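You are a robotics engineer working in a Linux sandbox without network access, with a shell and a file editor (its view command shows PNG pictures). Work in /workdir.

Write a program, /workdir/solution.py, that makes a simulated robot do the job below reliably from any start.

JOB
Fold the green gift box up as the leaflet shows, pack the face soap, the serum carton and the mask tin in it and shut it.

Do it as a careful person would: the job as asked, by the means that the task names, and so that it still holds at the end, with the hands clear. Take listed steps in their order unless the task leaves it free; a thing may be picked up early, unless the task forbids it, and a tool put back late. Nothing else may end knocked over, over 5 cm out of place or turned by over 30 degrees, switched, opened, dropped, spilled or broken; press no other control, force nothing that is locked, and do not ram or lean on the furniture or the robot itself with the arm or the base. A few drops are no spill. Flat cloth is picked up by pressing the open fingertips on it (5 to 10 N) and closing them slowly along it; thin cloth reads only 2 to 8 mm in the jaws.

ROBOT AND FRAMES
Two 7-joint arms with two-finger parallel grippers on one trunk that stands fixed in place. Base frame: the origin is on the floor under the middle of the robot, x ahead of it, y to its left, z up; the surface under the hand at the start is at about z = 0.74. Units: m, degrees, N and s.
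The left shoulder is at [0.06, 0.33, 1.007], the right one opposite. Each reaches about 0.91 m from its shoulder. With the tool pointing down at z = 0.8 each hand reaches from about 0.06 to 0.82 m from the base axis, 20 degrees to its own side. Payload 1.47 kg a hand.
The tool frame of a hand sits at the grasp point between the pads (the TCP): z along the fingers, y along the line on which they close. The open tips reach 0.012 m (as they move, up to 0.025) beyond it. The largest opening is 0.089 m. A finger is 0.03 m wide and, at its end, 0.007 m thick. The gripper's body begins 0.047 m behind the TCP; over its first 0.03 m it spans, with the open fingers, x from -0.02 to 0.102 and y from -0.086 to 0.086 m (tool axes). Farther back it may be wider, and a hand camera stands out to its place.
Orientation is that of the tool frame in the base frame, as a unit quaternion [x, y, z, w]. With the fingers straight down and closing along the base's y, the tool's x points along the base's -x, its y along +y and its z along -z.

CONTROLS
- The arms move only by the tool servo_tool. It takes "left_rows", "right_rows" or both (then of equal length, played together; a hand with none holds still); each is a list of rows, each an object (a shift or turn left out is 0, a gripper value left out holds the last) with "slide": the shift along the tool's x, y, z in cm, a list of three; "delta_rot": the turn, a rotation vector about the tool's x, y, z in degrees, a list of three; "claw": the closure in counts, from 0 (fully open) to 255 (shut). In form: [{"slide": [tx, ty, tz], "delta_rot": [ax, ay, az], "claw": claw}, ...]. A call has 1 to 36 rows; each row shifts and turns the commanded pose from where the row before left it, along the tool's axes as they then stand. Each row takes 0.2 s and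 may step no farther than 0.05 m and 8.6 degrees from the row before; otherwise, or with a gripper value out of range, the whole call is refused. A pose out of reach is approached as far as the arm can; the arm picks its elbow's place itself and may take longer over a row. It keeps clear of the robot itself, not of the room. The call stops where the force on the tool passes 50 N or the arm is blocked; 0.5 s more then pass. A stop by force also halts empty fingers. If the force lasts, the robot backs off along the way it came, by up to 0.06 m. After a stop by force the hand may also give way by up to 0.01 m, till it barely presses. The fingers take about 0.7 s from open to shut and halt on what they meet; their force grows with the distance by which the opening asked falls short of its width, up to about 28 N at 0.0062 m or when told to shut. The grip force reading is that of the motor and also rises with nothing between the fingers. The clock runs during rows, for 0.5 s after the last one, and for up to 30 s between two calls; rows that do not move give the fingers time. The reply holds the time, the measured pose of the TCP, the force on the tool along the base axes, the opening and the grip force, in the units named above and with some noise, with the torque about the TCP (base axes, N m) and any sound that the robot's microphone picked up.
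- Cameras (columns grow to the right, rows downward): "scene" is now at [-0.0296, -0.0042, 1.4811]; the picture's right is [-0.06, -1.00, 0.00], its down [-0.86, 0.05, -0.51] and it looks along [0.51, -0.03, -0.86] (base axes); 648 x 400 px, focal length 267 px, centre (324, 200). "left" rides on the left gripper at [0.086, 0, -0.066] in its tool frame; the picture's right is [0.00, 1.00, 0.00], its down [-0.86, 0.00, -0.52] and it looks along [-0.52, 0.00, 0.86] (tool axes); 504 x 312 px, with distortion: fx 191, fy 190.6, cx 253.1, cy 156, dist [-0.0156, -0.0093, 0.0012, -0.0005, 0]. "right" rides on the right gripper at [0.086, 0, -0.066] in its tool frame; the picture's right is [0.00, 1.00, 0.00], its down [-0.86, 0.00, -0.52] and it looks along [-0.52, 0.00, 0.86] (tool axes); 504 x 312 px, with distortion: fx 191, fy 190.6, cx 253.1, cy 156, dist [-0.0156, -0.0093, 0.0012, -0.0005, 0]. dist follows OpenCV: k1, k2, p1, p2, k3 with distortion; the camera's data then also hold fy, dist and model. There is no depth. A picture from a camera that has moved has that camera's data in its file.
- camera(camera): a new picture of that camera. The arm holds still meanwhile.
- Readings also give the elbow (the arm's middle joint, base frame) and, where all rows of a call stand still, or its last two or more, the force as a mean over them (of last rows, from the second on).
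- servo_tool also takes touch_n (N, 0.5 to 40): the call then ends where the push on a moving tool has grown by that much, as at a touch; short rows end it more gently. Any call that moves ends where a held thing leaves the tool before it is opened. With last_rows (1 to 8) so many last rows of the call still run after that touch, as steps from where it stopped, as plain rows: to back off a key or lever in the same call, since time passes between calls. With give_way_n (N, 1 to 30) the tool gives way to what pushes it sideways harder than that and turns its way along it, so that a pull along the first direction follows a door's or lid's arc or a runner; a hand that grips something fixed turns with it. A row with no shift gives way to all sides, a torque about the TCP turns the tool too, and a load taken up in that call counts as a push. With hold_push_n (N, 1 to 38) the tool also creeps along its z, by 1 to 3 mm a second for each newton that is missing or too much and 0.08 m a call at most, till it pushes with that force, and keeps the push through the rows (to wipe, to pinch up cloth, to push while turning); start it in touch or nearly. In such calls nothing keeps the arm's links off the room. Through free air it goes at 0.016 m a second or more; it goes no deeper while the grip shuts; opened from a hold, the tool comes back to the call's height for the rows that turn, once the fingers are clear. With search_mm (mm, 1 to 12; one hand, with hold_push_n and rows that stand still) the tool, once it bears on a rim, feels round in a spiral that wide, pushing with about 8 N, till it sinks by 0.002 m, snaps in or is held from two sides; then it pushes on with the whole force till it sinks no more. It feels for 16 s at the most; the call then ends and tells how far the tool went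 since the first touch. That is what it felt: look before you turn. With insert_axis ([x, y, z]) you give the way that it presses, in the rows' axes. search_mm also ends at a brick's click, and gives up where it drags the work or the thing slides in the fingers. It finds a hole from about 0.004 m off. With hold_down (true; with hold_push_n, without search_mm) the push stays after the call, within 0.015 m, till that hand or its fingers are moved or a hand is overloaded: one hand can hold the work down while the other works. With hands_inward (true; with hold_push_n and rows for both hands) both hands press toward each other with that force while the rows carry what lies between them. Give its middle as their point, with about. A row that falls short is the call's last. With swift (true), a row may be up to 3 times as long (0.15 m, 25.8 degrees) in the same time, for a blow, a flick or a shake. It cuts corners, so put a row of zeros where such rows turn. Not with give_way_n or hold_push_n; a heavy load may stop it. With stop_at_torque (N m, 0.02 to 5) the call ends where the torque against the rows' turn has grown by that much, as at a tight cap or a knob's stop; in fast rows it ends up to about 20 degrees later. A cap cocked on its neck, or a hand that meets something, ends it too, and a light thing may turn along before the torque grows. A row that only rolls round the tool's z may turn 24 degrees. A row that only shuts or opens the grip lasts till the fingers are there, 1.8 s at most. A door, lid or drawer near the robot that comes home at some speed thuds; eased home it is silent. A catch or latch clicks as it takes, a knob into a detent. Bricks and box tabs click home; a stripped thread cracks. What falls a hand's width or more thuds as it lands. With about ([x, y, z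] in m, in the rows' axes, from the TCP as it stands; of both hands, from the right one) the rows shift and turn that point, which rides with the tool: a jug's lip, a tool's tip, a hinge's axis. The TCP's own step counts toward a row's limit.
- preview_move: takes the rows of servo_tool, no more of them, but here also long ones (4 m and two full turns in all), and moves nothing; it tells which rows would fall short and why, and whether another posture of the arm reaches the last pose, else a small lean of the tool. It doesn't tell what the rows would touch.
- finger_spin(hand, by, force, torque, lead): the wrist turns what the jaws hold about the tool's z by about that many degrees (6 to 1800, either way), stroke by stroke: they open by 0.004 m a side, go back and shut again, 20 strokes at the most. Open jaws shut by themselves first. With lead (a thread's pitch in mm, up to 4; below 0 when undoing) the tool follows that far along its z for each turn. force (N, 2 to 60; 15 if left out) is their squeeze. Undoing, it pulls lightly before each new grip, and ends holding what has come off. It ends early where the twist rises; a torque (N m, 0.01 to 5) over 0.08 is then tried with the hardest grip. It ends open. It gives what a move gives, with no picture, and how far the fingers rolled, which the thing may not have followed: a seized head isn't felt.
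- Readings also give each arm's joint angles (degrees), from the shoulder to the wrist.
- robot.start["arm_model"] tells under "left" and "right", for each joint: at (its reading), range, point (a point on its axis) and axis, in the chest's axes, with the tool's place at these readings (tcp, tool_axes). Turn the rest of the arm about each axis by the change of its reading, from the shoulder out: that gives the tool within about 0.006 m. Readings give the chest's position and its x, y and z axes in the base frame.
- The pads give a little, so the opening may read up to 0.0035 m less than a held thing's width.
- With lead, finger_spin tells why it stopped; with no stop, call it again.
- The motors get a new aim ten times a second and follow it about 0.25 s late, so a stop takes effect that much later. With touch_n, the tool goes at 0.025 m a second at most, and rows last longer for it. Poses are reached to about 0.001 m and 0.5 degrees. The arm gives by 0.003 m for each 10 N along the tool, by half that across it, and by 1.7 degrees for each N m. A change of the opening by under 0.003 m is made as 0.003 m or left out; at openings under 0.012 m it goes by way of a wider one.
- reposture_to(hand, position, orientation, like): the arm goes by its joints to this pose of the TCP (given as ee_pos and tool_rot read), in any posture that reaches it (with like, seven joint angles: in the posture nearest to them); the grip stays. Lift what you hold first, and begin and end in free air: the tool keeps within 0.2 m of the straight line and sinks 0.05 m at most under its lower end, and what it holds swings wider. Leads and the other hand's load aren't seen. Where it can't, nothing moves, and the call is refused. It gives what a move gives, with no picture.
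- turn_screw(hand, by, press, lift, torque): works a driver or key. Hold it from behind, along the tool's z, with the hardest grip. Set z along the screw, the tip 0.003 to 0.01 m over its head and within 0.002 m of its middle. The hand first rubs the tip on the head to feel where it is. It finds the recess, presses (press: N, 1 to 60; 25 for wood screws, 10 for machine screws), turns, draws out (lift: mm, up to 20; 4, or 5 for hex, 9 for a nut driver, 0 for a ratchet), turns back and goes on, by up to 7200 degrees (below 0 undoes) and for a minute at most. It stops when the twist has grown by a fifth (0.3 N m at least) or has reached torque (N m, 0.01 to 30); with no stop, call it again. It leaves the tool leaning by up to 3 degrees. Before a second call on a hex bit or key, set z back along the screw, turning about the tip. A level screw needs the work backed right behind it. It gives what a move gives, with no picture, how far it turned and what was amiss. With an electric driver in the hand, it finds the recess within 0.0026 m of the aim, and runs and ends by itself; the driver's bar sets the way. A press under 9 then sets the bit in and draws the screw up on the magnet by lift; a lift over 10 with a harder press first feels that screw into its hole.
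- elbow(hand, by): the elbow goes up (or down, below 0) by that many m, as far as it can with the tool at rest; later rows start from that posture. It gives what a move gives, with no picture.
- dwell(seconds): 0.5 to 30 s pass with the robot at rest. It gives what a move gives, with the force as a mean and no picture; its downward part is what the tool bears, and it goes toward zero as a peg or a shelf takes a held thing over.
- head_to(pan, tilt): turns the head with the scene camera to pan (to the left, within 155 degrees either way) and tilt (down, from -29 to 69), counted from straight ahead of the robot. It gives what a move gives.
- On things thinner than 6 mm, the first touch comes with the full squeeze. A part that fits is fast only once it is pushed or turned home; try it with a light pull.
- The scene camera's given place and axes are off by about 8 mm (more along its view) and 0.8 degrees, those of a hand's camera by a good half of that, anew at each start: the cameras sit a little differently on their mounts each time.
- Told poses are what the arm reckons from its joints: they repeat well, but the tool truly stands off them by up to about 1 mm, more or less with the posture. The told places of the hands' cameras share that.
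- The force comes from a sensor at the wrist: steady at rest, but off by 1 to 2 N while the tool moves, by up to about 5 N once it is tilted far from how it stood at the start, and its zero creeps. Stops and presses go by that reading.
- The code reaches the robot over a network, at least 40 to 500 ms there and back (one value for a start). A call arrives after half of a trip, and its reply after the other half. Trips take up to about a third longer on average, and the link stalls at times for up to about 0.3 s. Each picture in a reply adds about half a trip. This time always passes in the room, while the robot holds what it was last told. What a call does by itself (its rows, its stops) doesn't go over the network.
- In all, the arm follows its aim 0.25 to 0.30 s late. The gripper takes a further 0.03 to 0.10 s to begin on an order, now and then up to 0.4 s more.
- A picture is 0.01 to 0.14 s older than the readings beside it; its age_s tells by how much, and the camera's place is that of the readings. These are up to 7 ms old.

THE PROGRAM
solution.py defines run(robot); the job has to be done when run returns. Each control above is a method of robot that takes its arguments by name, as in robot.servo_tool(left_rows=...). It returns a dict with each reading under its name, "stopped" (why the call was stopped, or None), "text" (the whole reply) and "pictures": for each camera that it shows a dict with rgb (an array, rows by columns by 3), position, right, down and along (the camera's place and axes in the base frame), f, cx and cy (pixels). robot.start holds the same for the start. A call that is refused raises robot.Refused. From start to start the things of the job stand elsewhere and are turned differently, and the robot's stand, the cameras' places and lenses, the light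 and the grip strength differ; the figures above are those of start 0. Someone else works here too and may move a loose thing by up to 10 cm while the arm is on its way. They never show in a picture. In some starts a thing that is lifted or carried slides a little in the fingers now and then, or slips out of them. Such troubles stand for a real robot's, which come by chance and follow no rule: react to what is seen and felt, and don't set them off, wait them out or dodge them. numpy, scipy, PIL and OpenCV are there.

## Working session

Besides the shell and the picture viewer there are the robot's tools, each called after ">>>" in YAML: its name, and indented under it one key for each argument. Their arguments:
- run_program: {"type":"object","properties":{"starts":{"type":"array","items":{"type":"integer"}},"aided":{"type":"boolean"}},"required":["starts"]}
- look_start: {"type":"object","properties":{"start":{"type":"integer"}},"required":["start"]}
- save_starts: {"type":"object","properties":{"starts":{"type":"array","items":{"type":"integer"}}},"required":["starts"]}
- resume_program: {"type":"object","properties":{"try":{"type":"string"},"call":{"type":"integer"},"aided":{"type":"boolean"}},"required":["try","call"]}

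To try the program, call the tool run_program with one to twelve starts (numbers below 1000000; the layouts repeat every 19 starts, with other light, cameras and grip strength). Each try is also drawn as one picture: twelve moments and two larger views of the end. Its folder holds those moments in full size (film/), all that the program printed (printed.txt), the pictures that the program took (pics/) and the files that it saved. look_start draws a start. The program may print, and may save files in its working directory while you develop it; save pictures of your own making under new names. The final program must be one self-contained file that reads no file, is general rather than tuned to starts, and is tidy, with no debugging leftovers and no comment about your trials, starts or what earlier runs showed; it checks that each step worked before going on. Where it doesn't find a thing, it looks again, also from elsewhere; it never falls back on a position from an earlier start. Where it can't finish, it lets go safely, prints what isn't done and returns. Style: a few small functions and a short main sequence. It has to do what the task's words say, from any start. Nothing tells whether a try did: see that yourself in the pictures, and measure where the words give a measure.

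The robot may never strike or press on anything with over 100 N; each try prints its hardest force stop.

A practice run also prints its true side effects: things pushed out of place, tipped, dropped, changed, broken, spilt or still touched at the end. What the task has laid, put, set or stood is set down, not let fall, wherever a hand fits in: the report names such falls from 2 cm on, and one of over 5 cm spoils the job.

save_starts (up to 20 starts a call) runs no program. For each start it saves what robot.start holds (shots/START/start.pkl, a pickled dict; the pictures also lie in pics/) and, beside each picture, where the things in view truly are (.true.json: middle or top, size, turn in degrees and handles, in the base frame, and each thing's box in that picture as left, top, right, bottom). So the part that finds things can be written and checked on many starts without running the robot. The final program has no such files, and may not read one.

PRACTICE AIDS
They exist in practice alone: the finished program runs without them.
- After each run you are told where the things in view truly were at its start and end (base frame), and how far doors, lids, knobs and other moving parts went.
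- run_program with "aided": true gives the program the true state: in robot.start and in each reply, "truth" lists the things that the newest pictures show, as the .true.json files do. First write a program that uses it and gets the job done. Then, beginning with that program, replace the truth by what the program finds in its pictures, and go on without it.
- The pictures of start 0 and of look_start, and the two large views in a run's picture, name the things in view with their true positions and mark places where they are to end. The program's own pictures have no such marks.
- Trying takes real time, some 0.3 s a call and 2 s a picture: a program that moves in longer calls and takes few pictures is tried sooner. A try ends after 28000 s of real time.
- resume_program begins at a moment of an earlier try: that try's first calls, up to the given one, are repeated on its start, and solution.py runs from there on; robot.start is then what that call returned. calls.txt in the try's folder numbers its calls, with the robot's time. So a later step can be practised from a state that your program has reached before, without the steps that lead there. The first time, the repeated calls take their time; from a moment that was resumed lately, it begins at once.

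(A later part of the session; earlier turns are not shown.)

```bash
cd /workdir; ls dev; wc -l dev/p*.py
```

```text
boxposes.npy
cal.py
cstat.py
dry.py
dry2.py
dry3.py
dry4.py
dry5.py
dry6.py
e1.py
e10.py
e11.py
e12.py
e13.py
e14.py
e15.py
e16.py
e17.py
e18.py
e19.py
e2.py
e20.py
e21.py
e22.py
e23.py
e24.py
e25.py
e26.py
e3.py
e4.py
e5.py
e6.py
e7.py
e8.py
e9.py
fn.py
gdata.py
geo.py
hook.py
iksim.py
kin.py
last.sh
lay.py
leaf.json
leaf.py
lib0.py
lib1.py
loc.py
m0.txt
main.py
meas.py
mk.sh
mk2.sh
model.py
mont.py
ortho.py
p1_base.py
p2_arms.py
p3_sight.py
p4_job.py
sh2.sh
sh3.sh
show.sh
st.py
st1.py
st1_ok034.py
sum.sh
vshow.py
vtest0.py
x1.py
   59 dev/p1_base.py
  172 dev/p2_arms.py
  211 dev/p3_sight.py
  459 dev/p4_job.py
  901 total
```

```bash
cd /workdir/dev; cat p1_base.py p2_arms.py
```

```text
"""Fold the gift box, pack the three goods in it and shut it.

Lengths are in mm and angles in degrees. The box frame has its origin on the table under the
middle of the box's floor, with u away from the robot, v toward the lid and z up.
"""
import re
from collections import namedtuple
from contextlib import suppress

import cv2
import numpy as np
from scipy.ndimage import binary_fill_holes, map_coordinates
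from scipy.optimize import least_squares
from scipy.spatial.transform import Rotation

X, Y, Z = np.eye(3)
SIDE = {"left": 1, "right": -1}
FULL_OPENING = 88.7
FINGER_HALF = np.array([15.5, 5.0])        # half the end of the shut fingers, along the tool's x and y
PARKED = {"left": ((400, 490, 960), 10, -15), "right": ((530, -230, 950), -90, 0)}   # place, yaw, lean
POSTURE = {"left": [-108, 62, 112, 125, -41, 85, -150], "right": [-21, 8, 34, 115, -5, 62, -75]}
COMPLIANCE = np.array([0.68, 0.68, 0.3])   # mm per N along the tool's axes

# A good's coloured part has a hue (log red/green, log blue/green, against white), shows at least
# an area and has its middle at a level over the table. The slot is the good's place in the box.
Good = namedtuple("Good", "name length width hue hue_spread area level slot")
GOODS = (Good("mask tin", 52, 52, (-0.09, -0.125), 0.075, 1000, 24, (-24, 49)),
         Good("face soap", 75, 46, (0.08, -0.88), 0.35, 2800, 14, (-35, -26)),
         Good("serum carton", 95, 32, (0.24, 0.09), 0.14, 2600, 14, (42, 4)))


class Setback(Exception):
    """A step went wrong and may be tried again."""


class Unfinished(Exception):
    """A step could not be done."""


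def turn(axis, angle):
    return Rotation.from_rotvec(np.multiply(axis, angle), degrees=True).as_matrix()


def cos_sin(angle):
    return np.cos(np.radians(angle)), np.sin(np.radians(angle))


class Frame:
    """A frame that lies on the table."""

    def __init__(self, x, y, z, yaw):
        self.origin, self.yaw, self.axes = np.array([x, y, z], float), yaw, turn(Z, yaw)

    def to_base(self, points):
        return np.asarray(points, float) @ self.axes.T + self.origin

    def from_base(self, points):
        return (points - self.origin) @ self.axes


# ---------------------------------------------------------------- arms

def waypoint(point, yaw=0, lean=0, roll=0, width=0):
    """Fingertip place, the turn away from pointing down (about z, u, v in this order), opening."""
    return np.array([*point, yaw, lean, roll, width], float)


def shifted(way, shift):
    return way + waypoint(shift)


def tool_axes(yaw, lean, roll):
    return Rotation.from_euler("zxy", [yaw, lean, roll], degrees=True).as_matrix() * [-1, 1, -1]


def tip_length(width):
    """How far the fingertips reach beyond the TCP."""
    return np.interp(width, [0, 7, 20, 44, 67, FULL_OPENING], [24.5, 25, 25.4, 23.6, 19.3, 12.3])


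def tip_height(axes):
    """Height of the middle of the shut fingers' end when its lowest corner touches."""
    return FINGER_HALF @ np.abs(axes[2, :2])


class Arms:
    """Moves the fingertips through waypoints given in `frame`."""

    def __init__(self, robot, frame):
        self.robot, self.frame, self.reading = robot, frame, robot.start
        self.command = {hand: self.measured(hand) for hand in SIDE}
        self.opening = {hand: self.width(hand) for hand in SIDE}
        self.clicks = 0

    def measured(self, hand):
        return (1000 * np.array(self.reading[hand + "_ee_pos"]),
                Rotation.from_quat(self.reading[hand + "_tool_rot"]).as_matrix())

    def width(self, hand):
        return 1000 * self.reading[hand + "_width"]

    def force(self, hand):
        return np.array(self.reading[hand + "_ft_force"]) @ self.frame.axes

    def as_waypoint(self, hand, pose):
        tcp, axes = pose
        tilt = Rotation.from_matrix(self.frame.axes.T @ axes * [-1, 1, -1])
        yaw, lean, roll = tilt.as_euler("zxy", degrees=True)
        yaw = SIDE[hand] * ((SIDE[hand] * yaw + 75) % 360 - 75)
        tip = self.frame.from_base(tcp + axes[:, 2] * tip_length(self.opening[hand]))
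        return waypoint(tip, yaw, lean, roll, self.opening[hand])

    def aim(self, hand):
        return self.as_waypoint(hand, self.command[hand])

    def where(self, hand):
        return self.as_waypoint(hand, self.measured(hand))

    def divide(self, hand, way, step):
        """The way as (TCP, axes, opening) in the base frame, one for each row."""
        poses, last = [], self.aim(hand)
        for goal in way:
            change = goal - last
            count = max(1, np.linalg.norm(change[:3]) / step, np.linalg.norm(change[3:6]) / 8)
            for now in np.linspace(last, goal, int(np.ceil(count - 1e-6)) + 1)[1:]:
                axes = self.frame.axes @ tool_axes(*now[3:6])
                poses.append((self.frame.to_base(now[:3]) - axes[:, 2] * tip_length(now[6]), axes, goal[6]))
            last = goal
        return poses

    def row_to(self, hand, tcp, axes, width):
        place, stand = self.command[hand]
        slide = (tcp - place) @ stand
        slide *= 49.5 / max(np.linalg.norm(slide), 49.5)
        spin = Rotation.from_matrix(stand.T @ axes).as_rotvec(degrees=True)
        spin *= 8.55 / max(np.linalg.norm(spin), 8.55)
        self.command[hand] = place + stand @ slide, stand @ turn(spin, 1)
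        row = {"slide": (slide / 10).tolist(), "delta_rot": spin.tolist()}
        if abs(width - self.opening[hand]) > 0.5:
            row["claw"] = int(np.clip(round(255 * (1 - width / FULL_OPENING)), 0, 255))
            self.opening[hand] = width
        return row

    def note(self, reading, moved=()):
        self.reading = reading
        self.clicks += sum(line.count("click") for line in re.findall("heard:.*", reading["text"]))
        for hand in SIDE:
            if reading["stopped"] or hand in moved and "out of reach" in reading["text"]:
                self.command[hand] = self.measured(hand)

    def move(self, ways, step=35, **options):
        """Moves one or both hands. Returns whether a touch (touch_n) ended the move."""
        poses = {hand: self.divide(hand, way, step) for hand, way in ways.items()}
        count, done = max(map(len, poses.values())), 0
        while done < count:
            rest = {hand: [(*self.command[hand], self.opening[hand])] for hand in SIDE}
            rows = {hand + "_rows": [self.row_to(hand, *way[min(i, len(way) - 1)])
                                     for i in range(done, min(done + 36, count))]
                    for hand, way in poses.items()}
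            self.note(self.robot.servo_tool(**rows, **options), poses)
            emptied = re.search(r"row (\d+).*held thing left", self.reading["text"])
            short = re.search(r"out of reach.*?row (\d+)", self.reading["text"])
            if emptied:   # also reported when fingers come off the card: go on from that row
                poses = {**rest, **poses}
                self.opening.update({hand: self.width(hand) for hand in ways})
                done += int(emptied[1]) - 1
            elif self.reading["stopped"]:
                if "touch_n" in options:
                    return True
                raise Setback(self.reading["stopped"])
            elif short:   # the call has ended with that row
                self.opening.update({hand: self.width(hand) for hand in ways})
                done += int(short[1])
            else:
                done += 36
        return False

    def go(self, hand, way, **options):
        return self.move({hand: way}, **options)

    def wait(self, seconds):
        self.note(self.robot.dwell(seconds=seconds))

    def approach(self, hand, goal, height=100):
        """Turns the hand where it is, clear of the other, and brings it over the goal."""
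        turned, over = self.aim(hand), goal.copy()
        turned[3], turned[6], over[2] = goal[3], goal[6], height
        self.go(hand, [turned, over])

    def press(self, hand, spot, push):
        """Sets the shut fingers on the surface at `spot` and bears on it with the force `push`."""
        axes = tool_axes(*spot[3:6])
        spot = shifted(spot, Z * tip_height(axes))
        self.go(hand, [shifted(spot, 5 * Z)] * 3)
        unloaded = self.force(hand)
        self.go(hand, [shifted(spot, axes @ (COMPLIANCE * 0.7 * push[2] * axes[2]))] * 3, step=6)
        for _ in range(3):
            missing = push + self.force(hand) - unloaded
            if np.abs(missing).max() < 2.5:
                break
            self.go(hand, [shifted(self.aim(hand), axes @ (COMPLIANCE * (missing @ axes)))] * 3)

    def lower(self, hand):
        """Goes down until what the hand holds is borne. Returns the fingertips' height."""
        here = self.aim(hand)
        self.go(hand, [shifted(here, Z * min(0, 3 - here[2]))], step=5, touch_n=4)
        return self.where(hand)[2]

    def release(self, hand):
        here = self.where(hand)
        here[6] = min(self.width(hand) + 12, FULL_OPENING)
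        self.go(hand, [here] * 3)

    def park(self):
        """Frees the hands, lifts them, draws them aside and resets the arms' postures."""
        ways = {}
        for hand, (place, yaw, lean) in PARKED.items():
            if self.width(hand) > self.opening[hand] + 2:
                self.lower(hand)
                self.release(hand)
            here = self.where(hand)
            aside = waypoint(self.frame.from_base(place), here[3], lean, 0, here[6])
            ways[hand] = [here, shifted(here, 4 * Z), shifted(here, Z * max(4, 110 - here[2])), aside,
                          waypoint(aside[:3], yaw - self.frame.yaw, lean, 0, here[6])]
        self.move(ways)
        for hand, way in ways.items():
            tcp, axes, _ = self.divide(hand, way[-1:], 35)[-1]
            with suppress(self.robot.Refused):
                self.note(self.robot.reposture_to(hand=hand, position=(tcp / 1000).tolist(), like=POSTURE[hand],
                                                  orientation=Rotation.from_matrix(axes).as_quat().tolist()))
                self.command[hand] = tcp, axes
```

```bash
cd /workdir/dev; cat p3_sight.py
```

```text
# ---------------------------------------------------------------- the box as the cameras see it

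def blank_panels():
    """Each panel of the flat blank: its parent, a point on its crease, its way out, its outline."""
    def across(*half):
        return [*half, *[(-u, v) for u, v in reversed(half)]]

    panels = {
        "floor": (None, (0, 0), (0, 1), across((96.5, -86.6), (96.5, 86.6))),
        "front wall": ("floor", (0, -86.6), (0, -1), across((96, -137.5), (96, -86.6))),
        "wall top": ("front wall", (0, -137.5), (0, -1), across((92, -145.9), (92, -136))),
        "inner wall": ("wall top", (0, -144.4), (0, -1), across((88, -195), (92, -144.4))),
        "back wall": ("floor", (0, 86.6), (0, 1), across((96, 86.6), (96, 137.6))),
        "lid": ("back wall", (0, 137.6), (0, 1), across((92.1, 137.6), (92.1, 301))),
        "tuck": ("lid", (0, 301), (0, 1), across((87, 301), (77, 346)))}
    side = [(96.5, -83.2), (147.5, -83.2), (147.5, 83.2), (96.5, 83.2)]
    ear = [(99, 83.2), (146, 83.2), (146, 124), (136, 144), (99, 144)]
    wing = [(92.1, 142), (108, 150), (119.5, 163), (136, 191), (136, 280), (92.1, 296)]
    for place, s in ("near", -1), ("far", 1):
        panels[f"{place} side"] = "floor", (96.5 * s, 0), (s, 0), np.multiply(side, (s, 1))
        panels[f"{place} wing"] = "lid", (92.1 * s, 0), (s, 0), np.multiply(wing, (s, 1))
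        for end, t in ("front", -1), ("back", 1):
            panels[f"{place} {end} ear"] = f"{place} side", (0, 83.2 * t), (0, t), np.multiply(ear, (s, t))
    return panels


PANELS = blank_panels()


def panel_faces(folds, eye):
    """Outline of the face that each panel turns to `eye`, with the creases bent by `folds`."""
    poses, faces = {None: (np.eye(3), 1.5 * Z)}, {}
    for name, (parent, crease, out, outline) in PANELS.items():
        axes, origin = poses[parent]
        bend = turn(np.cross([*out, 0], Z), folds.get(name, 0))
        axes, origin = poses[name] = axes @ bend, origin + axes @ (np.eye(3) - bend)[:, :2] @ crease
        corners = outline @ axes[:, :2].T + origin
        faces[name] = corners + 1.5 * axes[:, 2] * np.sign((eye - corners[0]) @ axes[:, 2])
    return faces


class View:
    """A picture, with the error of its camera's mount: a shift and a turn in the camera's axes."""

    def __init__(self, picture, mount):
        self.picture, self.mount = picture, mount
        self.eye = 1000 * np.array(picture["position"])
        self.rgb = cv2.GaussianBlur(np.asarray(picture["rgb"], np.float32), (0, 0), 0.6)
        red, green, blue = np.moveaxis(self.rgb / (self.rgb.sum(2, keepdims=True) + 10), 2, 0)
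        self.card = np.float32((green - red > 0.05) & (green > blue))
        self.wood = np.float32((red - blue > 0.05) & (red > green) & (green > blue))
        self.greenness = self.rgb[..., 1] - self.rgb[..., 0]

    def project(self, points):
        lens = self.picture
        axes = np.array([lens["right"], lens["down"], lens["along"]]).T
        seen = ((points - self.eye) @ axes - self.mount[:3]) @ turn(self.mount[3:6], 1)
        x, y = np.moveaxis(np.clip(seen[..., :2] / np.maximum(seen[..., 2:], 1), -1.7, 1.7), -1, 0)
        k1, k2, p1, p2, k3 = lens.get("dist", [0] * 5)
        r = x * x + y * y
        gain = 1 + k1 * r + k2 * r ** 2 + k3 * r ** 3
        x, y = (x * gain + 2 * p1 * x * y + p2 * (r + 2 * x * x),
                y * gain + 2 * p2 * x * y + p1 * (r + 2 * y * y))
        return np.stack([lens["f"] * x + lens["cx"], lens.get("fy", lens["f"]) * y + lens["cy"]], -1)


def sample(image, pixels):
    return map_coordinates(image, [pixels[..., 1], pixels[..., 0]], order=1)


def table_grid(height, cell):
    """Points over the work area; rows run along the base's x, columns along its y."""
    x, y = np.meshgrid(np.arange(50, 950, cell), np.arange(-600, 800, cell), indexing="ij")
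    return np.dstack([x, y, np.full(x.shape, height)])


def rim_points(corners, spacing=6):
    """Points along an outline and the direction of the edge at each."""
    points, directions = [], []
    for a, b in zip(corners, np.roll(corners, -1, 0)):
        length = np.linalg.norm(b - a)
        for along in np.arange(spacing / 2, length - 2, spacing):
            points.append(a + (b - a) * along / length)
            directions.append((b - a) / length)
    return np.array(points), np.array(directions)


def box_area(view, frame, folds):
    """The pixels that the box covers."""
    area = np.zeros(view.card.shape, np.float32)
    for face in panel_faces(folds, frame.from_base(view.eye)).values():
        cv2.fillPoly(area, [np.int32(np.round(16 * view.project(frame.to_base(face))))], 1, shift=4)
    return area


def box_border(view, frame, folds):
    """Points on the border of the box's silhouette and their outward normals in the picture."""
    points, normals = [], []
    for name, face in panel_faces(folds, frame.from_base(view.eye)).items():
        if name in ("wall top", "inner wall") and 0 < folds.get("front wall", 0) < 80:
            continue   # until the front wall is locked, its upper creases rest at any angle
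        rim, directions = rim_points(face)
        pixels = view.project(frame.to_base(rim))
        normal = (view.project(frame.to_base(rim + directions)) - pixels)[:, ::-1] * (1, -1)
        normal *= np.sign(np.sum(normal * (pixels - pixels.mean(0)), 1, keepdims=True))
        points.append(rim)
        normals.append(normal / (np.linalg.norm(normal, axis=1, keepdims=True) + 1e-9))
    area, points, normals = box_area(view, frame, folds), np.vstack(points), np.vstack(normals)
    pixels = view.project(frame.to_base(points))
    outer = np.all([sample(area, pixels + gap * normals) < 0.1 for gap in (2, 3.5)], 0)
    return points[outer], normals[outer]


def find_border(view, frame, folds, span):
    """Border points of the model with the pixels, within `span`, where card meets table."""
    points, normals = box_border(view, frame, folds)
    pixels = view.project(frame.to_base(points))
    offsets = np.arange(-span, span + 0.01, 0.125)[:, None, None]
    drop = (sample(view.greenness, pixels + (offsets - 0.8) * normals)
            - sample(view.greenness, pixels + (offsets + 0.8) * normals))
    drop *= (sample(view.card, pixels + (offsets - 2) * normals) > 0.7)
    drop *= (sample(view.wood, pixels + (offsets + 2.5) * normals) > 0.7)
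    weight = np.maximum(drop - 0.6 * drop.max(0), 0)[..., None]
    found = drop.max(0) > 12
    edge = pixels + normals * (weight * offsets).sum(0) / (weight.sum(0) + 1e-9)
    return points[found], normals[found], edge[found]


def fit_box(views, frame, folds, spans, mounts=()):
    """Fits the box's place, and the given camera mounts, to the views.

    Returns the frame and how many border points agree with it.
    """
    def unpack(x):
        for mount, values in zip(mounts, x[3:].reshape(-1, 7)):
            mount[:] = values
        return Frame(*x[:2], frame.origin[2], x[2])

    def misses(x):
        box = unpack(x)
        return np.concatenate([np.sum((view.project(box.to_base(points)) - edge) * normals, 1) + view.mount[6]
                               for view, (points, normals, edge) in zip(views, borders)])

    x = np.concatenate([frame.origin[:2], [frame.yaw], *mounts])
    trust = np.concatenate([[0.01] * 3, *[[0.1] * 3 + [1] * 4] * len(mounts)])
    for span in spans:
        borders = [find_border(view, unpack(x), folds, span) for view in views]
        prior = np.concatenate([x[:3], np.zeros(len(x) - 3)])
        x = least_squares(lambda x: np.append(misses(x), trust * (x - prior)), x,
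                          loss="cauchy", f_scale=max(0.4, span / 5), diff_step=1e-5).x
    return unpack(x), np.sum(np.abs(misses(x)) < 0.8)


def measure_fold(view, frame, folds, name):
    """The angle of a crease that suits the picture best; the expected one where it makes no odds."""
    def agreement(angle):
        area = box_area(view, frame, {**folds, name: angle})
        return np.sum(area * (view.card - view.wood)) - 0.25 * abs(angle - folds[name])

    return max(range(-40 if "ear" in name else 0, 101, 2), key=agreement)


def search_box(view, frame, folds, cell=4):
    """Where on the table the box's silhouette, as seen at `frame`, matches the picture best."""
    grid = table_grid(frame.origin[2], cell)
    seen = sample(view.card - view.wood, view.project(grid))
    area = box_area(view, frame, folds)
    x, y = np.meshgrid(np.arange(-320, 321, cell), np.arange(-320, 421, cell), indexing="ij")
    best = []
    for yaw in np.arange(-50, 51, 2.5):
        points = frame.to_base(np.dstack([x, y, 0 * x]) @ turn(Z, yaw))
        shape = sample(area, view.project(points))
        shape = 2 * shape - cv2.dilate(shape, np.ones((9, 9)))
        score = cv2.filter2D(seen, -1, shape, anchor=(320 // cell, 320 // cell), borderType=cv2.BORDER_CONSTANT)
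        best.append((score.max(), *grid.reshape(-1, 3)[score.argmax()], yaw))
    return Frame(*max(best)[1:])


def free_place(view, frame, folds, room, wish, cell=5):
    """The place nearest to `wish` at which the rectangle `room` (u, u, v, v) is bare table."""
    grid = table_grid(frame.origin[2], cell)
    box = cv2.dilate(box_area(view, frame, folds), np.ones((7, 7)))
    taken = np.float32(sample(np.maximum(view.wood, box), view.project(grid)) < 0.5)
    near, far, right, left = np.array(room) // cell
    blocked = cv2.boxFilter(taken, -1, (left - right, far - near), anchor=(-right, -near), normalize=False)
    cost = blocked + 0.5 * np.abs(grid[..., :2] - wish).sum(2)
    return Frame(*grid.reshape(-1, 3)[cost.argmin()], 0)



def find_good(view, frame, good, cell=2):
    """The middle of a good in the box frame and the turn of its long side from v, or None."""
    u, v = np.meshgrid(np.arange(-220, 260, cell), np.arange(-460, 200, cell), indexing="ij")
    pixels = view.project(frame.to_base(np.dstack([u, v, np.full(u.shape, good.level)])))
    rgb = np.dstack([sample(view.rgb[..., i], pixels) for i in range(3)]) + 1
    bright = rgb[..., 1] > np.median(rgb[..., 1][sample(view.wood, pixels) > 0.5])
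    rgb = np.log(rgb / np.median(rgb[bright & (rgb.min(2) > 0.8 * rgb.max(2))], 0))
    hue = rgb[..., ::2] - rgb[..., 1:2]
    mask = np.uint8((np.linalg.norm(hue - good.hue, axis=2) < good.hue_spread) & (rgb[..., 1] > -0.9))
    mask = cv2.morphologyEx(mask, cv2.MORPH_OPEN, np.ones((3, 3)))
    mask = cv2.morphologyEx(mask, cv2.MORPH_CLOSE, np.ones((5, 5)))
    mask = cv2.morphologyEx(binary_fill_holes(mask).astype(np.uint8), cv2.MORPH_OPEN, np.ones((7, 7)))
    _, labels, stats, _ = cv2.connectedComponentsWithStats(mask)
    areas = stats[1:, cv2.CC_STAT_AREA] * cell ** 2
    if not len(areas) or areas.max() < good.area:
        return None
    points = np.dstack([u, v])[labels == 1 + areas.argmax()]
    long_side = np.linalg.eigh(np.cov(points.T))[1][:, 1]
    yaw = (np.degrees(np.arctan2(long_side[1], long_side[0])) % 180 - 90) * (good.length > good.width)
    return points.mean(0), yaw
```

```bash
cd /workdir/dev; cat p4_job.py
```

```text
class Workplace:
    """The arms, the cameras and what is known of the box: its frame (the arms') and its folds."""

    def __init__(self, robot):
        self.robot, self.folds = robot, {}
        self.arms = Arms(robot, Frame(420, 0, 740, 0))
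        self.mounts = {camera: np.zeros(7) for camera in ("scene", *SIDE)}
        self.scene = None

    def view(self, camera):
        return View(self.robot.camera(camera=camera)["pictures"][camera], self.mounts[camera])

    def locate(self):
        """Finds the box anew, with the hands' cameras too if need be. Returns how far it has moved."""
        known, self.scene = self.arms.frame, self.view("scene")
        views, guesses = [self.scene], (known, search_box(self.scene, known, self.folds))
        for camera in (*SIDE, None):
            frame, agreeing = max((fit_box(views, guess, self.folds, (4, 2, 1.5)) for guess in guesses),
                                  key=lambda fit: fit[1])
            if agreeing >= 30:
                self.arms.frame = frame
                return np.linalg.norm(frame.origin - known.origin) + 2 * abs(frame.yaw - known.yaw)
            if camera:
                views.append(self.view(camera))
        raise Setback("the box is not to be seen")

    def hold(self, hand, spot, push):
        """Holds the box down at `spot` and makes sure of where it then lies."""
        self.arms.approach(hand, spot)
        self.locate()
        self.arms.approach(hand, spot)
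        self.arms.press(hand, spot, np.array(push, float))
        if self.locate() > 12:
            raise Setback("the box has moved")

    def find(self, good):
        self.locate()
        seen = find_good(self.scene, self.arms.frame, good)
        if not seen:
            raise Setback(f"the {good.name} is not to be seen")
        return seen

    def is_packed(self, good):
        seen = find_good(self.scene, self.arms.frame, good)
        return bool(seen) and np.linalg.norm(seen[0] - good.slot) < 12 and abs(seen[1]) < 15

    def is_folded(self, panel, least):
        if panel == "back wall":
            self.folds[panel] = measure_fold(self.scene, self.arms.frame, self.folds, panel)
        return True


def attempt(work, name, step, *args, tries=3):
    """Runs a step until its check passes. A step returns that check; the hands go aside for it."""
    for _ in range(tries):
        try:
            check = step(work, *args)
            work.arms.park()
            work.locate()
            if check():
                return
            print(f"{name}: not done yet")
        except (Setback, work.robot.Refused) as setback:
            print(f"{name}: {setback}")
            with suppress(Setback, work.robot.Refused):
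                work.arms.park()
    raise Unfinished(name)


# ---------------------------------------------------------------- finding and squaring the blank

def survey(work):
    """Finds the blank, the table's height and, from views all round, the errors of the cameras."""
    arms = work.arms
    work.robot.head_to(pan=10, tilt=58)
    arms.park()
    work.mounts = {camera: np.zeros(7) for camera in work.mounts}
    scene = work.view("scene")
    blank = search_box(scene, Frame(420, 150, arms.frame.origin[2], 0), {})
    arms.frame = Frame(*blank.origin, 0)
    arms.approach("left", waypoint(30 * Z, lean=-10))
    arms.go("left", [waypoint(30 * Z, lean=-10)])
    if not arms.go("left", [waypoint(-30 * Z, lean=-10)], step=4, touch_n=3):
        raise Setback("no table under the hand")
    height = blank.origin[2] + arms.where("left")[2] - tip_height(tool_axes(0, -10, 0)) - 3
    arms.go("left", [waypoint(100 * Z)])
    views = []
    for yaw in 0, 90, 180:
        arms.move({hand: [waypoint((0, 150 * s - 30, 150), yaw * s, -8 * s)] for hand, s in SIDE.items()})
        views += [work.view(hand) for hand in SIDE]
    arms.park()
    scene = work.view("scene")
    blank = search_box(scene, Frame(*blank.origin[:2], height, 0), {})
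    blank = fit_box(views, blank, {}, (25, 12, 6))[0]
    blank = fit_box(views, blank, {}, (6, 3, 2), [work.mounts[hand] for hand in SIDE])[0]
    arms.frame, agreeing = fit_box(views + [scene], blank, {}, (12, 6, 3, 2), list(work.mounts.values()))
    return lambda: agreeing > 400


def square_blank(work):
    """Drags the blank under two fingers until it lies square to the robot with room all round."""
    arms, spots = work.arms, {"left": (30, 220, 3), "right": (0, 0, 3)}
    goal = free_place(work.scene, arms.frame, {}, (-175, 220, -240, 150), (420, 150))

    def gaps():
        return {hand: arms.frame.from_base(goal.to_base(spot)) - spot for hand, spot in spots.items()}

    for _ in range(6):
        widest = max(map(np.linalg.norm, gaps().values()))
        if widest < 10:
            break
        # Pressed hard, the card follows the fingers by about half of their way.
        pull = {hand: gap * min(1, 100 / widest) for hand, gap in gaps().items()}
        tilts = {"left": (-arms.frame.yaw, -15, 15), "right": (-arms.frame.yaw, 15, 0)}
        start = {hand: waypoint(spots[hand] - 0.4 * pull[hand] + Z * tip_height(tool_axes(*tilt)), *tilt)
                 for hand, tilt in tilts.items()}
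        arms.move({hand: [shifted(start[hand], 90 * Z)] for hand in SIDE})
        if work.locate() > 12:
            continue
        arms.move({hand: [shifted(start[hand], 6 * Z)] * 2 for hand in SIDE})
        arms.move({hand: [shifted(start[hand], -8 * Z)] * 3 + [shifted(start[hand], 1.8 * pull[hand] - 8 * Z)]
                   for hand in SIDE}, step=8)
        arms.move({hand: [shifted(arms.aim(hand), 90 * Z)] for hand in SIDE})
        work.locate()
    return lambda: max(map(np.linalg.norm, gaps().values())) < 20


# ---------------------------------------------------------------- folding

def lift_flap(arms, hand, crease, out, length, yaw, lean=0, twice=True):
    """Raises a flap off the table by pushing hard on its cut edge while going up.

    Returns a function that gives waypoints for the finger's inner corner at a distance
    outward from the crease and a height, tilted outward and leaning sideways.
    """
    crease, out, push = np.array([*crease, 0.0]), np.array([*out, 0.0]), 18

    def finger(reach, z, tilt=-4, lean=lean):
        angles = yaw, lean - tilt * out[1], tilt * out[0]
        axes = tool_axes(*angles)
        corner = FINGER_HALF[0] * axes[:, 0] * np.sign(axes[:, 0] @ out) + FINGER_HALF[1] * abs(axes[2, 1]) * Z
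        return waypoint(crease + reach * out + z * Z + corner, *angles)

    def arc(angle, share, lower=0):
        cos, sin = cos_sin(angle)
        return finger(length * cos - bite * share, table + length * sin - lower)

    arms.approach(hand, finger(length + 9, 0))
    arms.go(hand, [finger(length + 9, 5)] * 3)
    unloaded, table = arms.force(hand), 0
    for _ in range(4):
        table -= 1.5
        arms.go(hand, [finger(length + 9, table)] * 3)
        support = (arms.force(hand) - unloaded)[2]
        if support > 1:
            break
    table += (support - 2.5) * COMPLIANCE[2]
    bite = 0.7 * push
    for _ in range(4):
        arms.go(hand, [arc(0, 1)] * 3, step=4)
        missing = push - (arms.force(hand) - unloaded) @ out
        if missing < 2:
            break
        bite += 0.8 * missing
    else:
        raise Setback("the finger missed the flap's edge")
    offset = (arms.where(hand) - finger(length, 0))[:3] @ out
    crease, bite = crease + offset * out, bite + offset
    top = ((30, 0.8), (35, 0.7)) if twice else ((30, 0.7), (36, 0.5))
    arms.go(hand, [arc(*at) for at in ((4, 1), (8, 1), (13, 1), (18, 1), (24, 0.9), *top)])
    if twice:   # the flap now stays a little raised, so the finger gets well under its edge
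        arms.go(hand, [arc(25, 0.5), arc(15, 0), finger(length + 3, 6), finger(length + 3, 1.5)], step=8)
        lower = length * cos_sin(10)[1] + table - 1.5
        arms.go(hand, [arc(*at, lower) for at in ((10, 1), (10, 1), (15, 1), (20, 1), (26, 0.9), (32, 0.8),
                                                   (38, 0.6), (45, 0.4))], step=6)
    return finger


def fold_side(work, place, s):
    """Folds a side wall right down on to the floor, from where it springs back upright."""
    arms, (hand, holder) = work.arms, tuple(SIDE)[::s]
    work.hold(holder, waypoint((-12 * s, -10 * s, 3), -90 * s, 35 * s), (8 * s, 0, -33))
    finger = lift_flap(arms, hand, (96.5 * s, 25 * s), (s, 0), 51, 0)
    lean = -25 * s
    arms.go(hand, [finger(20, 35, 8, lean / 2), finger(0, 37, 20, lean), finger(-15, 34, 20, lean)], step=8)
    arms.go(hand, [finger(*at, 0, lean) for at in ((-30, 30), (-40, 17), (-44, 8), (-44, 8), (-30, 34),
                                                   (-10, 40), (-30, 30), (-44, 8), (-44, 8))], step=12)
    arms.wait(4)
    arms.go(hand, [finger(-38, 35, 0, lean), finger(-10, 55, 20, lean), finger(20, 70, 20, lean)], step=20)
    work.folds.update({f"{place} side": 90, f"{place} front ear": -38, f"{place} back ear": -38})
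    work.view(hand)
    return lambda: work.is_folded(f"{place} side", 75)


def fold_ear(work, place, s, end, t):
    """Sweeps an ear round, low down, until it lies along its side wall; it springs back square."""
    arms, (hand, holder) = work.arms, tuple(SIDE)[::t]

    def finger(inward, onward, z=14, tilt=0):
        return waypoint((s * (96.5 - inward), t * (83.2 + onward), z), 90 * t - 90, -25 * t, -tilt * s)

    work.hold(holder, waypoint((0, -52 * t, 3), -90 * t, 35 * t), (0, 0, -20))
    arms.approach(hand, finger(-68, 45, tilt=16))
    arms.go(hand, [finger(-68, 45, tilt=16)])
    arms.go(hand, [finger(-20, 48, tilt=6)] + [finger(*at) for at in (
        (0, 45), (25, 32), (42, 5), (46, -20), (42, -33), (32, -37), (32, -37))], step=15)
    arms.wait(1.5)
    arms.go(hand, [finger(46, -25), finger(44, 0), finger(42, 25), finger(42, 35, 90)], step=25)
    work.folds[f"{place} {end} ear"] = 88
    work.view(hand)
    return lambda: work.is_folded(f"{place} {end} ear", 70)


def raise_front(work):
    """Raises the front wall and bends the inner wall over the ears, to set the three creases."""
    arms = work.arms
    work.hold("left", waypoint((0, 55, 3), 90, -35), (0, -4, -30))
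    finger = lift_flap(arms, "right", (0, -138), (0, -1), 57, -90, twice=False)
    over = ((-112, 62, 30), (-97, 76, 30), (-72, 80, 28), (-55, 70, 22), (-47, 54, 15), (-47, 42, 15), (-50, 33, 15))
    back = ((-45, 55, 15), (-50, 85, 25), (-90, 115, 35), (-170, 110, 45))
    arms.go("right", [finger(30, 35, 5), finger(15, 38, 15)]
            + [waypoint((0, v, z), -180, lean) for v, z, lean in over], step=15)
    arms.go("right", [waypoint((0, v, z), -180, lean) for v, z, lean in back], step=20)
    work.folds.update({"front wall": 46, "wall top": 45, "inner wall": 16})
    work.view("right")
    return lambda: work.is_folded("front wall", 25)


def roll_front(work):
    """Takes the front wall astride, squeezes it round the ears and presses its tabs home."""
    arms = work.arms

    def jaws(v, z, lean, width=50):   # (v, z) is the tip of the inner finger
        cos, sin = cos_sin(lean)
        return waypoint((45, v - width / 2 * cos, z - width / 2 * sin), -180, lean, 0, width)

    def closing(width):
        lean = np.interp(width, [18, 22.4, 28.5, 37.3, 47.4], [0, 10, 20, 30, 40])
        cos, sin = cos_sin(lean)
        return jaws(-88.5 + width * cos, 18 + width * sin, lean, width)

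    def squeeze(width, z=16):
        return [waypoint((45, -82.7, z), -180, width=width)] * 3

    work.hold("left", waypoint((0, 55, 3), 90, -35), (0, -4, -30))
    arms.approach("right", jaws(-150, 100, 50))
    arms.go("right", [jaws(-135, 66, 50)])
    arms.go("right", [jaws(*at) for at in ((-116, 72, 50), (-100, 77, 50), (-83, 78, 50), (-68, 76, 50),
                                           (-56, 70, 50), (-53, 60, 45), (-51, 51, 41))], step=10)
    arms.go("right", [closing(width) for width in np.repeat(np.arange(46.5, 24, -3.5), 2)])
    for lift in 14, 17, 20:   # the inner wall's edge catches on the floor unless the wall is drawn up
        arms.go("right", squeeze(25, 8) + squeeze(0, 8) * 2)
        arms.go("right", squeeze(0, lift), step=2)
        if arms.width("right") < 14:
            break
        arms.go("right", squeeze(25, lift))
    else:
        raise Setback("the inner wall sticks")
    work.folds.update({"front wall": 90, "wall top": 90, "inner wall": 90})

    ridge = waypoint((-52, -81, 47), 10, -35, -9)
    here = arms.where("left")
    arms.go("left", [here, shifted(here, 4 * Z), shifted(here, 90 * Z),
                     shifted(ridge, (-5, 100, 83)), shifted(ridge, 53 * Z), shifted(ridge, 21 * Z)])
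    arms.go("right", squeeze(13))
    arms.go("left", [ridge] * 3, step=5)
    for _ in range(5):
        arms.go("right", squeeze(0))
        if arms.clicks >= 2:
            break
        arms.go("right", squeeze(13))
        if arms.force("left")[2] < 36:
            arms.go("left", [shifted(arms.aim("left"), -2 * Z)] * 3)
    arms.go("left", [shifted(ridge, 53 * Z), shifted(ridge, (-5, 100, 83))])
    arms.go("right", squeeze(30) + [shifted(squeeze(30)[0], 85 * Z)])
    return lambda: arms.clicks >= 2


def slide_box(work):
    """Draws the box by its front wall toward the tray, so that both hands reach the lid."""
    arms, grip = work.arms, waypoint((0, -83, 28), width=34)
    goal = free_place(work.scene, arms.frame, work.folds, (-100, 100, -105, 150), (arms.frame.origin[0], 20))
    arms.approach("right", grip)
    work.locate()
    arms.go("right", [shifted(grip, 72 * Z), grip] + [waypoint(grip[:3])] * 4)
    arms.frame = goal
    arms.go("right", [waypoint(grip[:3])], step=15)
    arms.go("right", [grip] * 3 + [shifted(grip, 72 * Z)])
    return lambda: np.linalg.norm(arms.frame.origin - goal.origin) < 20


def bend_flap(arms, hand, finger, length, angle, lean, seconds):
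    """Bends a lifted flap on to `angle`, holds it there and lets it spring back."""
    def at(angle):
        cos, sin = cos_sin(angle)
        return finger(0.78 * length * cos + 1.5 * sin, 1.5 + 0.78 * length * sin - 1.5 * cos, 10, lean)

    arms.go(hand, [finger(0.45 * length, 0.63 * length, 4, 0.6 * lean), at(90)], step=8)
    arms.go(hand, [at(angle) for angle in np.linspace(100, angle, 5)] + [at(angle)] * 2, step=10)
    arms.wait(seconds)
    arms.go(hand, [at(angle - 25), finger(0, length + 6, 10, lean), finger(10, length + 50, 10, lean)], step=20)


def fold_wing(work, place, s):
    """Folds a wing right over: it must spring back to square or less to get past the side wall."""
    arms, (hand, holder) = work.arms, tuple(SIDE)[::s]
    work.hold(holder, waypoint((-25 * s, 230 - 25 * s, 3), 90 - 90 * s, 35 * s), (8 * s, 0, -33))
    finger = lift_flap(arms, hand, (92 * s, 230 + 25 * s), (s, 0), 44, 90 * s - 90, -8 * s)
    bend_flap(arms, hand, finger, 44, 165, -20 * s, 5)
    work.folds[f"{place} wing"] = 95
    work.view(hand)
    return lambda: work.is_folded(f"{place} wing", 80)


def fold_tuck(work):
    """Folds the tuck just past square: its spring against the front wall keeps the box shut."""
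    work.hold("right", waypoint((-25, 205, 3), 0, 35), (0, 8, -33))
    finger = lift_flap(work.arms, "left", (0, 301), (0, 1), 45, 90)
    bend_flap(work.arms, "left", finger, 45, 100, 0, 0.5)
    work.folds["tuck"] = 53
    work.view("left")
    return lambda: work.is_folded("tuck", 35)


def about(crease, radius, angle):
    """A point in the middle plane of the box, `angle` up from the v axis about a crease (v, z)."""
    return np.array([0, *(crease + radius * np.array(cos_sin(angle)))])


BACK_CREASE, LID_CREASE = (86.6, 1.5), (86.6, 52.4)


def lid_pusher(point, lean):
    return waypoint(point + FINGER_HALF[1] * tool_axes(0, lean, 0)[:, 1], 0, lean)


def behind_lid(angle):
    return lid_pusher(about(BACK_CREASE, 190, angle), np.interp(angle, [50, 90], [-60, -40]))


def raise_back(work):
    """Lifts lid and back wall by the tuck; they stay up far enough to be pushed from behind."""
    arms = work.arms

    def by_tuck(angle, width=0, off=22):
        lean = 1.08 * angle - 38
        point = about(BACK_CREASE, 214.4 + min(angle, 1.6), angle) - off * tool_axes(0, lean, 0)[:, 2]
        return waypoint(point, 0, lean, 0, width)

    work.hold("right", waypoint((0, -20, 3), -90, 35), (0, 0, -25))
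    arms.go("left", [by_tuck(0, 40, 130), by_tuck(0, 40)] + [by_tuck(0)] * 4)
    if arms.width("left") < 1.5:
        raise Setback("the fingers missed the tuck")
    arms.go("left", [by_tuck(angle) for angle in range(6, 85, 6)])
    arms.wait(2)
    arms.go("left", [by_tuck(angle) for angle in range(78, 41, -6)])
    arms.go("left", [by_tuck(42, 30)] * 3 + [by_tuck(42, 30, 90)])
    work.folds.update({"back wall": 28, "tuck": 52})
    return lambda: work.is_folded("back wall", 18)


def pack(work, good):
    """Takes a good from wherever it lies and sets it down in its slot."""
    arms = work.arms

    def over(place, yaw, z, width=0):
        return waypoint((*place, z), yaw - 90, width=width)

    opening = good.width + 22
    place, yaw = work.find(good)
    arms.approach("right", over(place + (70, 0), yaw, 0, opening))
    place, yaw = work.find(good)
    arms.go("right", [over(place, yaw, 72, opening)])
    if arms.go("right", [over(place, yaw, 8, opening)], step=5, touch_n=5):
        raise Setback("the fingers landed on something")
    arms.go("right", [over(place, yaw, 8)] * 5 + [over(place, yaw, 72), over(good.slot, 0, 72)], step=25)
    if arms.width("right") < 15:
        raise Setback(f"the {good.name} is not in the hand")
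    origin = arms.frame.to_base((*place, 0))
    work.locate()
    arms.go("right", [over(good.slot, 0, 72)])
    if arms.lower("right") > 22:   # it met something: put it back and take it afresh
        arms.go("right", [over(good.slot, 0, 72), over(arms.frame.from_base(origin)[:2], yaw, 72)])
        arms.lower("right")
    arms.release("right")
    return lambda: work.is_packed(good)


def shut_lid(work):
    """One hand pushes the lid down and backs the box while the other guides the tuck in."""
    arms = work.arms

    def on_lid(rise):
        point = about(LID_CREASE, 130, 180 - rise) + about((0, 0), 1.5, 90 - rise)
        return lid_pusher(point, np.interp(rise, [20, 90], [-25, -40]))

    def astride(rise):   # open jaws: one fingertip on the lid, the other behind the back wall
        lean = min(rise + 9, 35)
        span = about((0, 0), FULL_OPENING, 180 - lean)
        z = LID_CREASE[1] + 1.6 + (-1.5 - span[1]) * np.tan(np.radians(rise))
        return waypoint((0, LID_CREASE[0] + 1.5, z) + span * (0, 0.5, -0.5), 0, -lean, 0, FULL_OPENING)

    def on_tuck(rise, angle, radius=32):
        point = about(about(LID_CREASE, 163.4, 180 - rise)[1:], radius, 180 - rise + angle)
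        return waypoint(point - FINGER_HALF[1] * tool_axes(0, 50, 0)[:, 1] - 1.5 * Y, -180, 50)

    in_front = waypoint((0, -155, 90), -180, 50)
    work.hold("right", waypoint((0, -75, 52), -180, 50), (0, 0, -10))
    arms.approach("left", shifted(behind_lid(19), 80 * Y), 150)
    arms.go("left", [shifted(behind_lid(19), 80 * Y)] + [behind_lid(angle) for angle in np.linspace(19, 90, 8)])
    arms.go("left", [on_lid(rise) for rise in (80, 70, 60, 50)], step=15)
    # The rear finger comes down with some room; the push on the tuck then slides the box against it.
    arms.frame = Frame(*arms.frame.to_base(7 * Y), arms.frame.yaw)
    arms.go("left", [astride(50)] * 3, step=12)
    here = arms.where("right")
    arms.go("right", [here, shifted(here, 12 * Z), in_front], step=15)
    arms.go("left", [astride(rise) for rise in (44, 38, 32, 26, 21)], step=10)
    arms.go("right", [on_tuck(21, 5, 45)] + [on_tuck(21, angle) for angle in (25, 45, 65, 85, 108, 108)], step=8)
    work.view("left")
    entry = (19, 108, 32), (17, 108, 31), (15, 107, 30), (13.5, 106, 27), (12, 104, 23)
    arms.move({"left": [astride(at[0]) for at in entry], "right": [on_tuck(*at) for at in entry]})
    arms.go("right", [in_front], step=15)
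    work.view("left")
    if arms.go("left", [astride(rise) for rise in (9, 6, 3, 0, -1.5)], step=2, touch_n=9):
        raise Setback("the tuck has not gone in")
    arms.wait(10)
    work.folds.update({"back wall": 88, "lid": 92, "tuck": 88})
    return lambda: True


def steps():
    yield "finding the blank", survey
    yield "squaring the blank", square_blank
    ends = ("near", -1), ("far", 1)
    for place, s in ends:
        yield f"folding the {place} side", fold_side, place, s
    for end, t in ("back", 1), ("front", -1):
        for place, s in ends:
            yield f"folding the {place} {end} ear", fold_ear, place, s, end, t
    yield "raising the front wall", raise_front
    yield "locking the front wall", roll_front
    yield "bringing the box to the tray", slide_box
    for place, s in ends:
        yield f"folding the {place} wing", fold_wing, place, s
    yield "folding the tuck", fold_tuck
    yield "raising the back wall", raise_back
    for good in GOODS:
        yield f"packing the {good.name}", pack, good
    yield "shutting the lid", shut_lid


def run(robot):
    work = Workplace(robot)
    try:
        for step in steps():
            attempt(work, *step)
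    except Unfinished as step:
        print(f"Not done: {step}, and all that follows it.")
```

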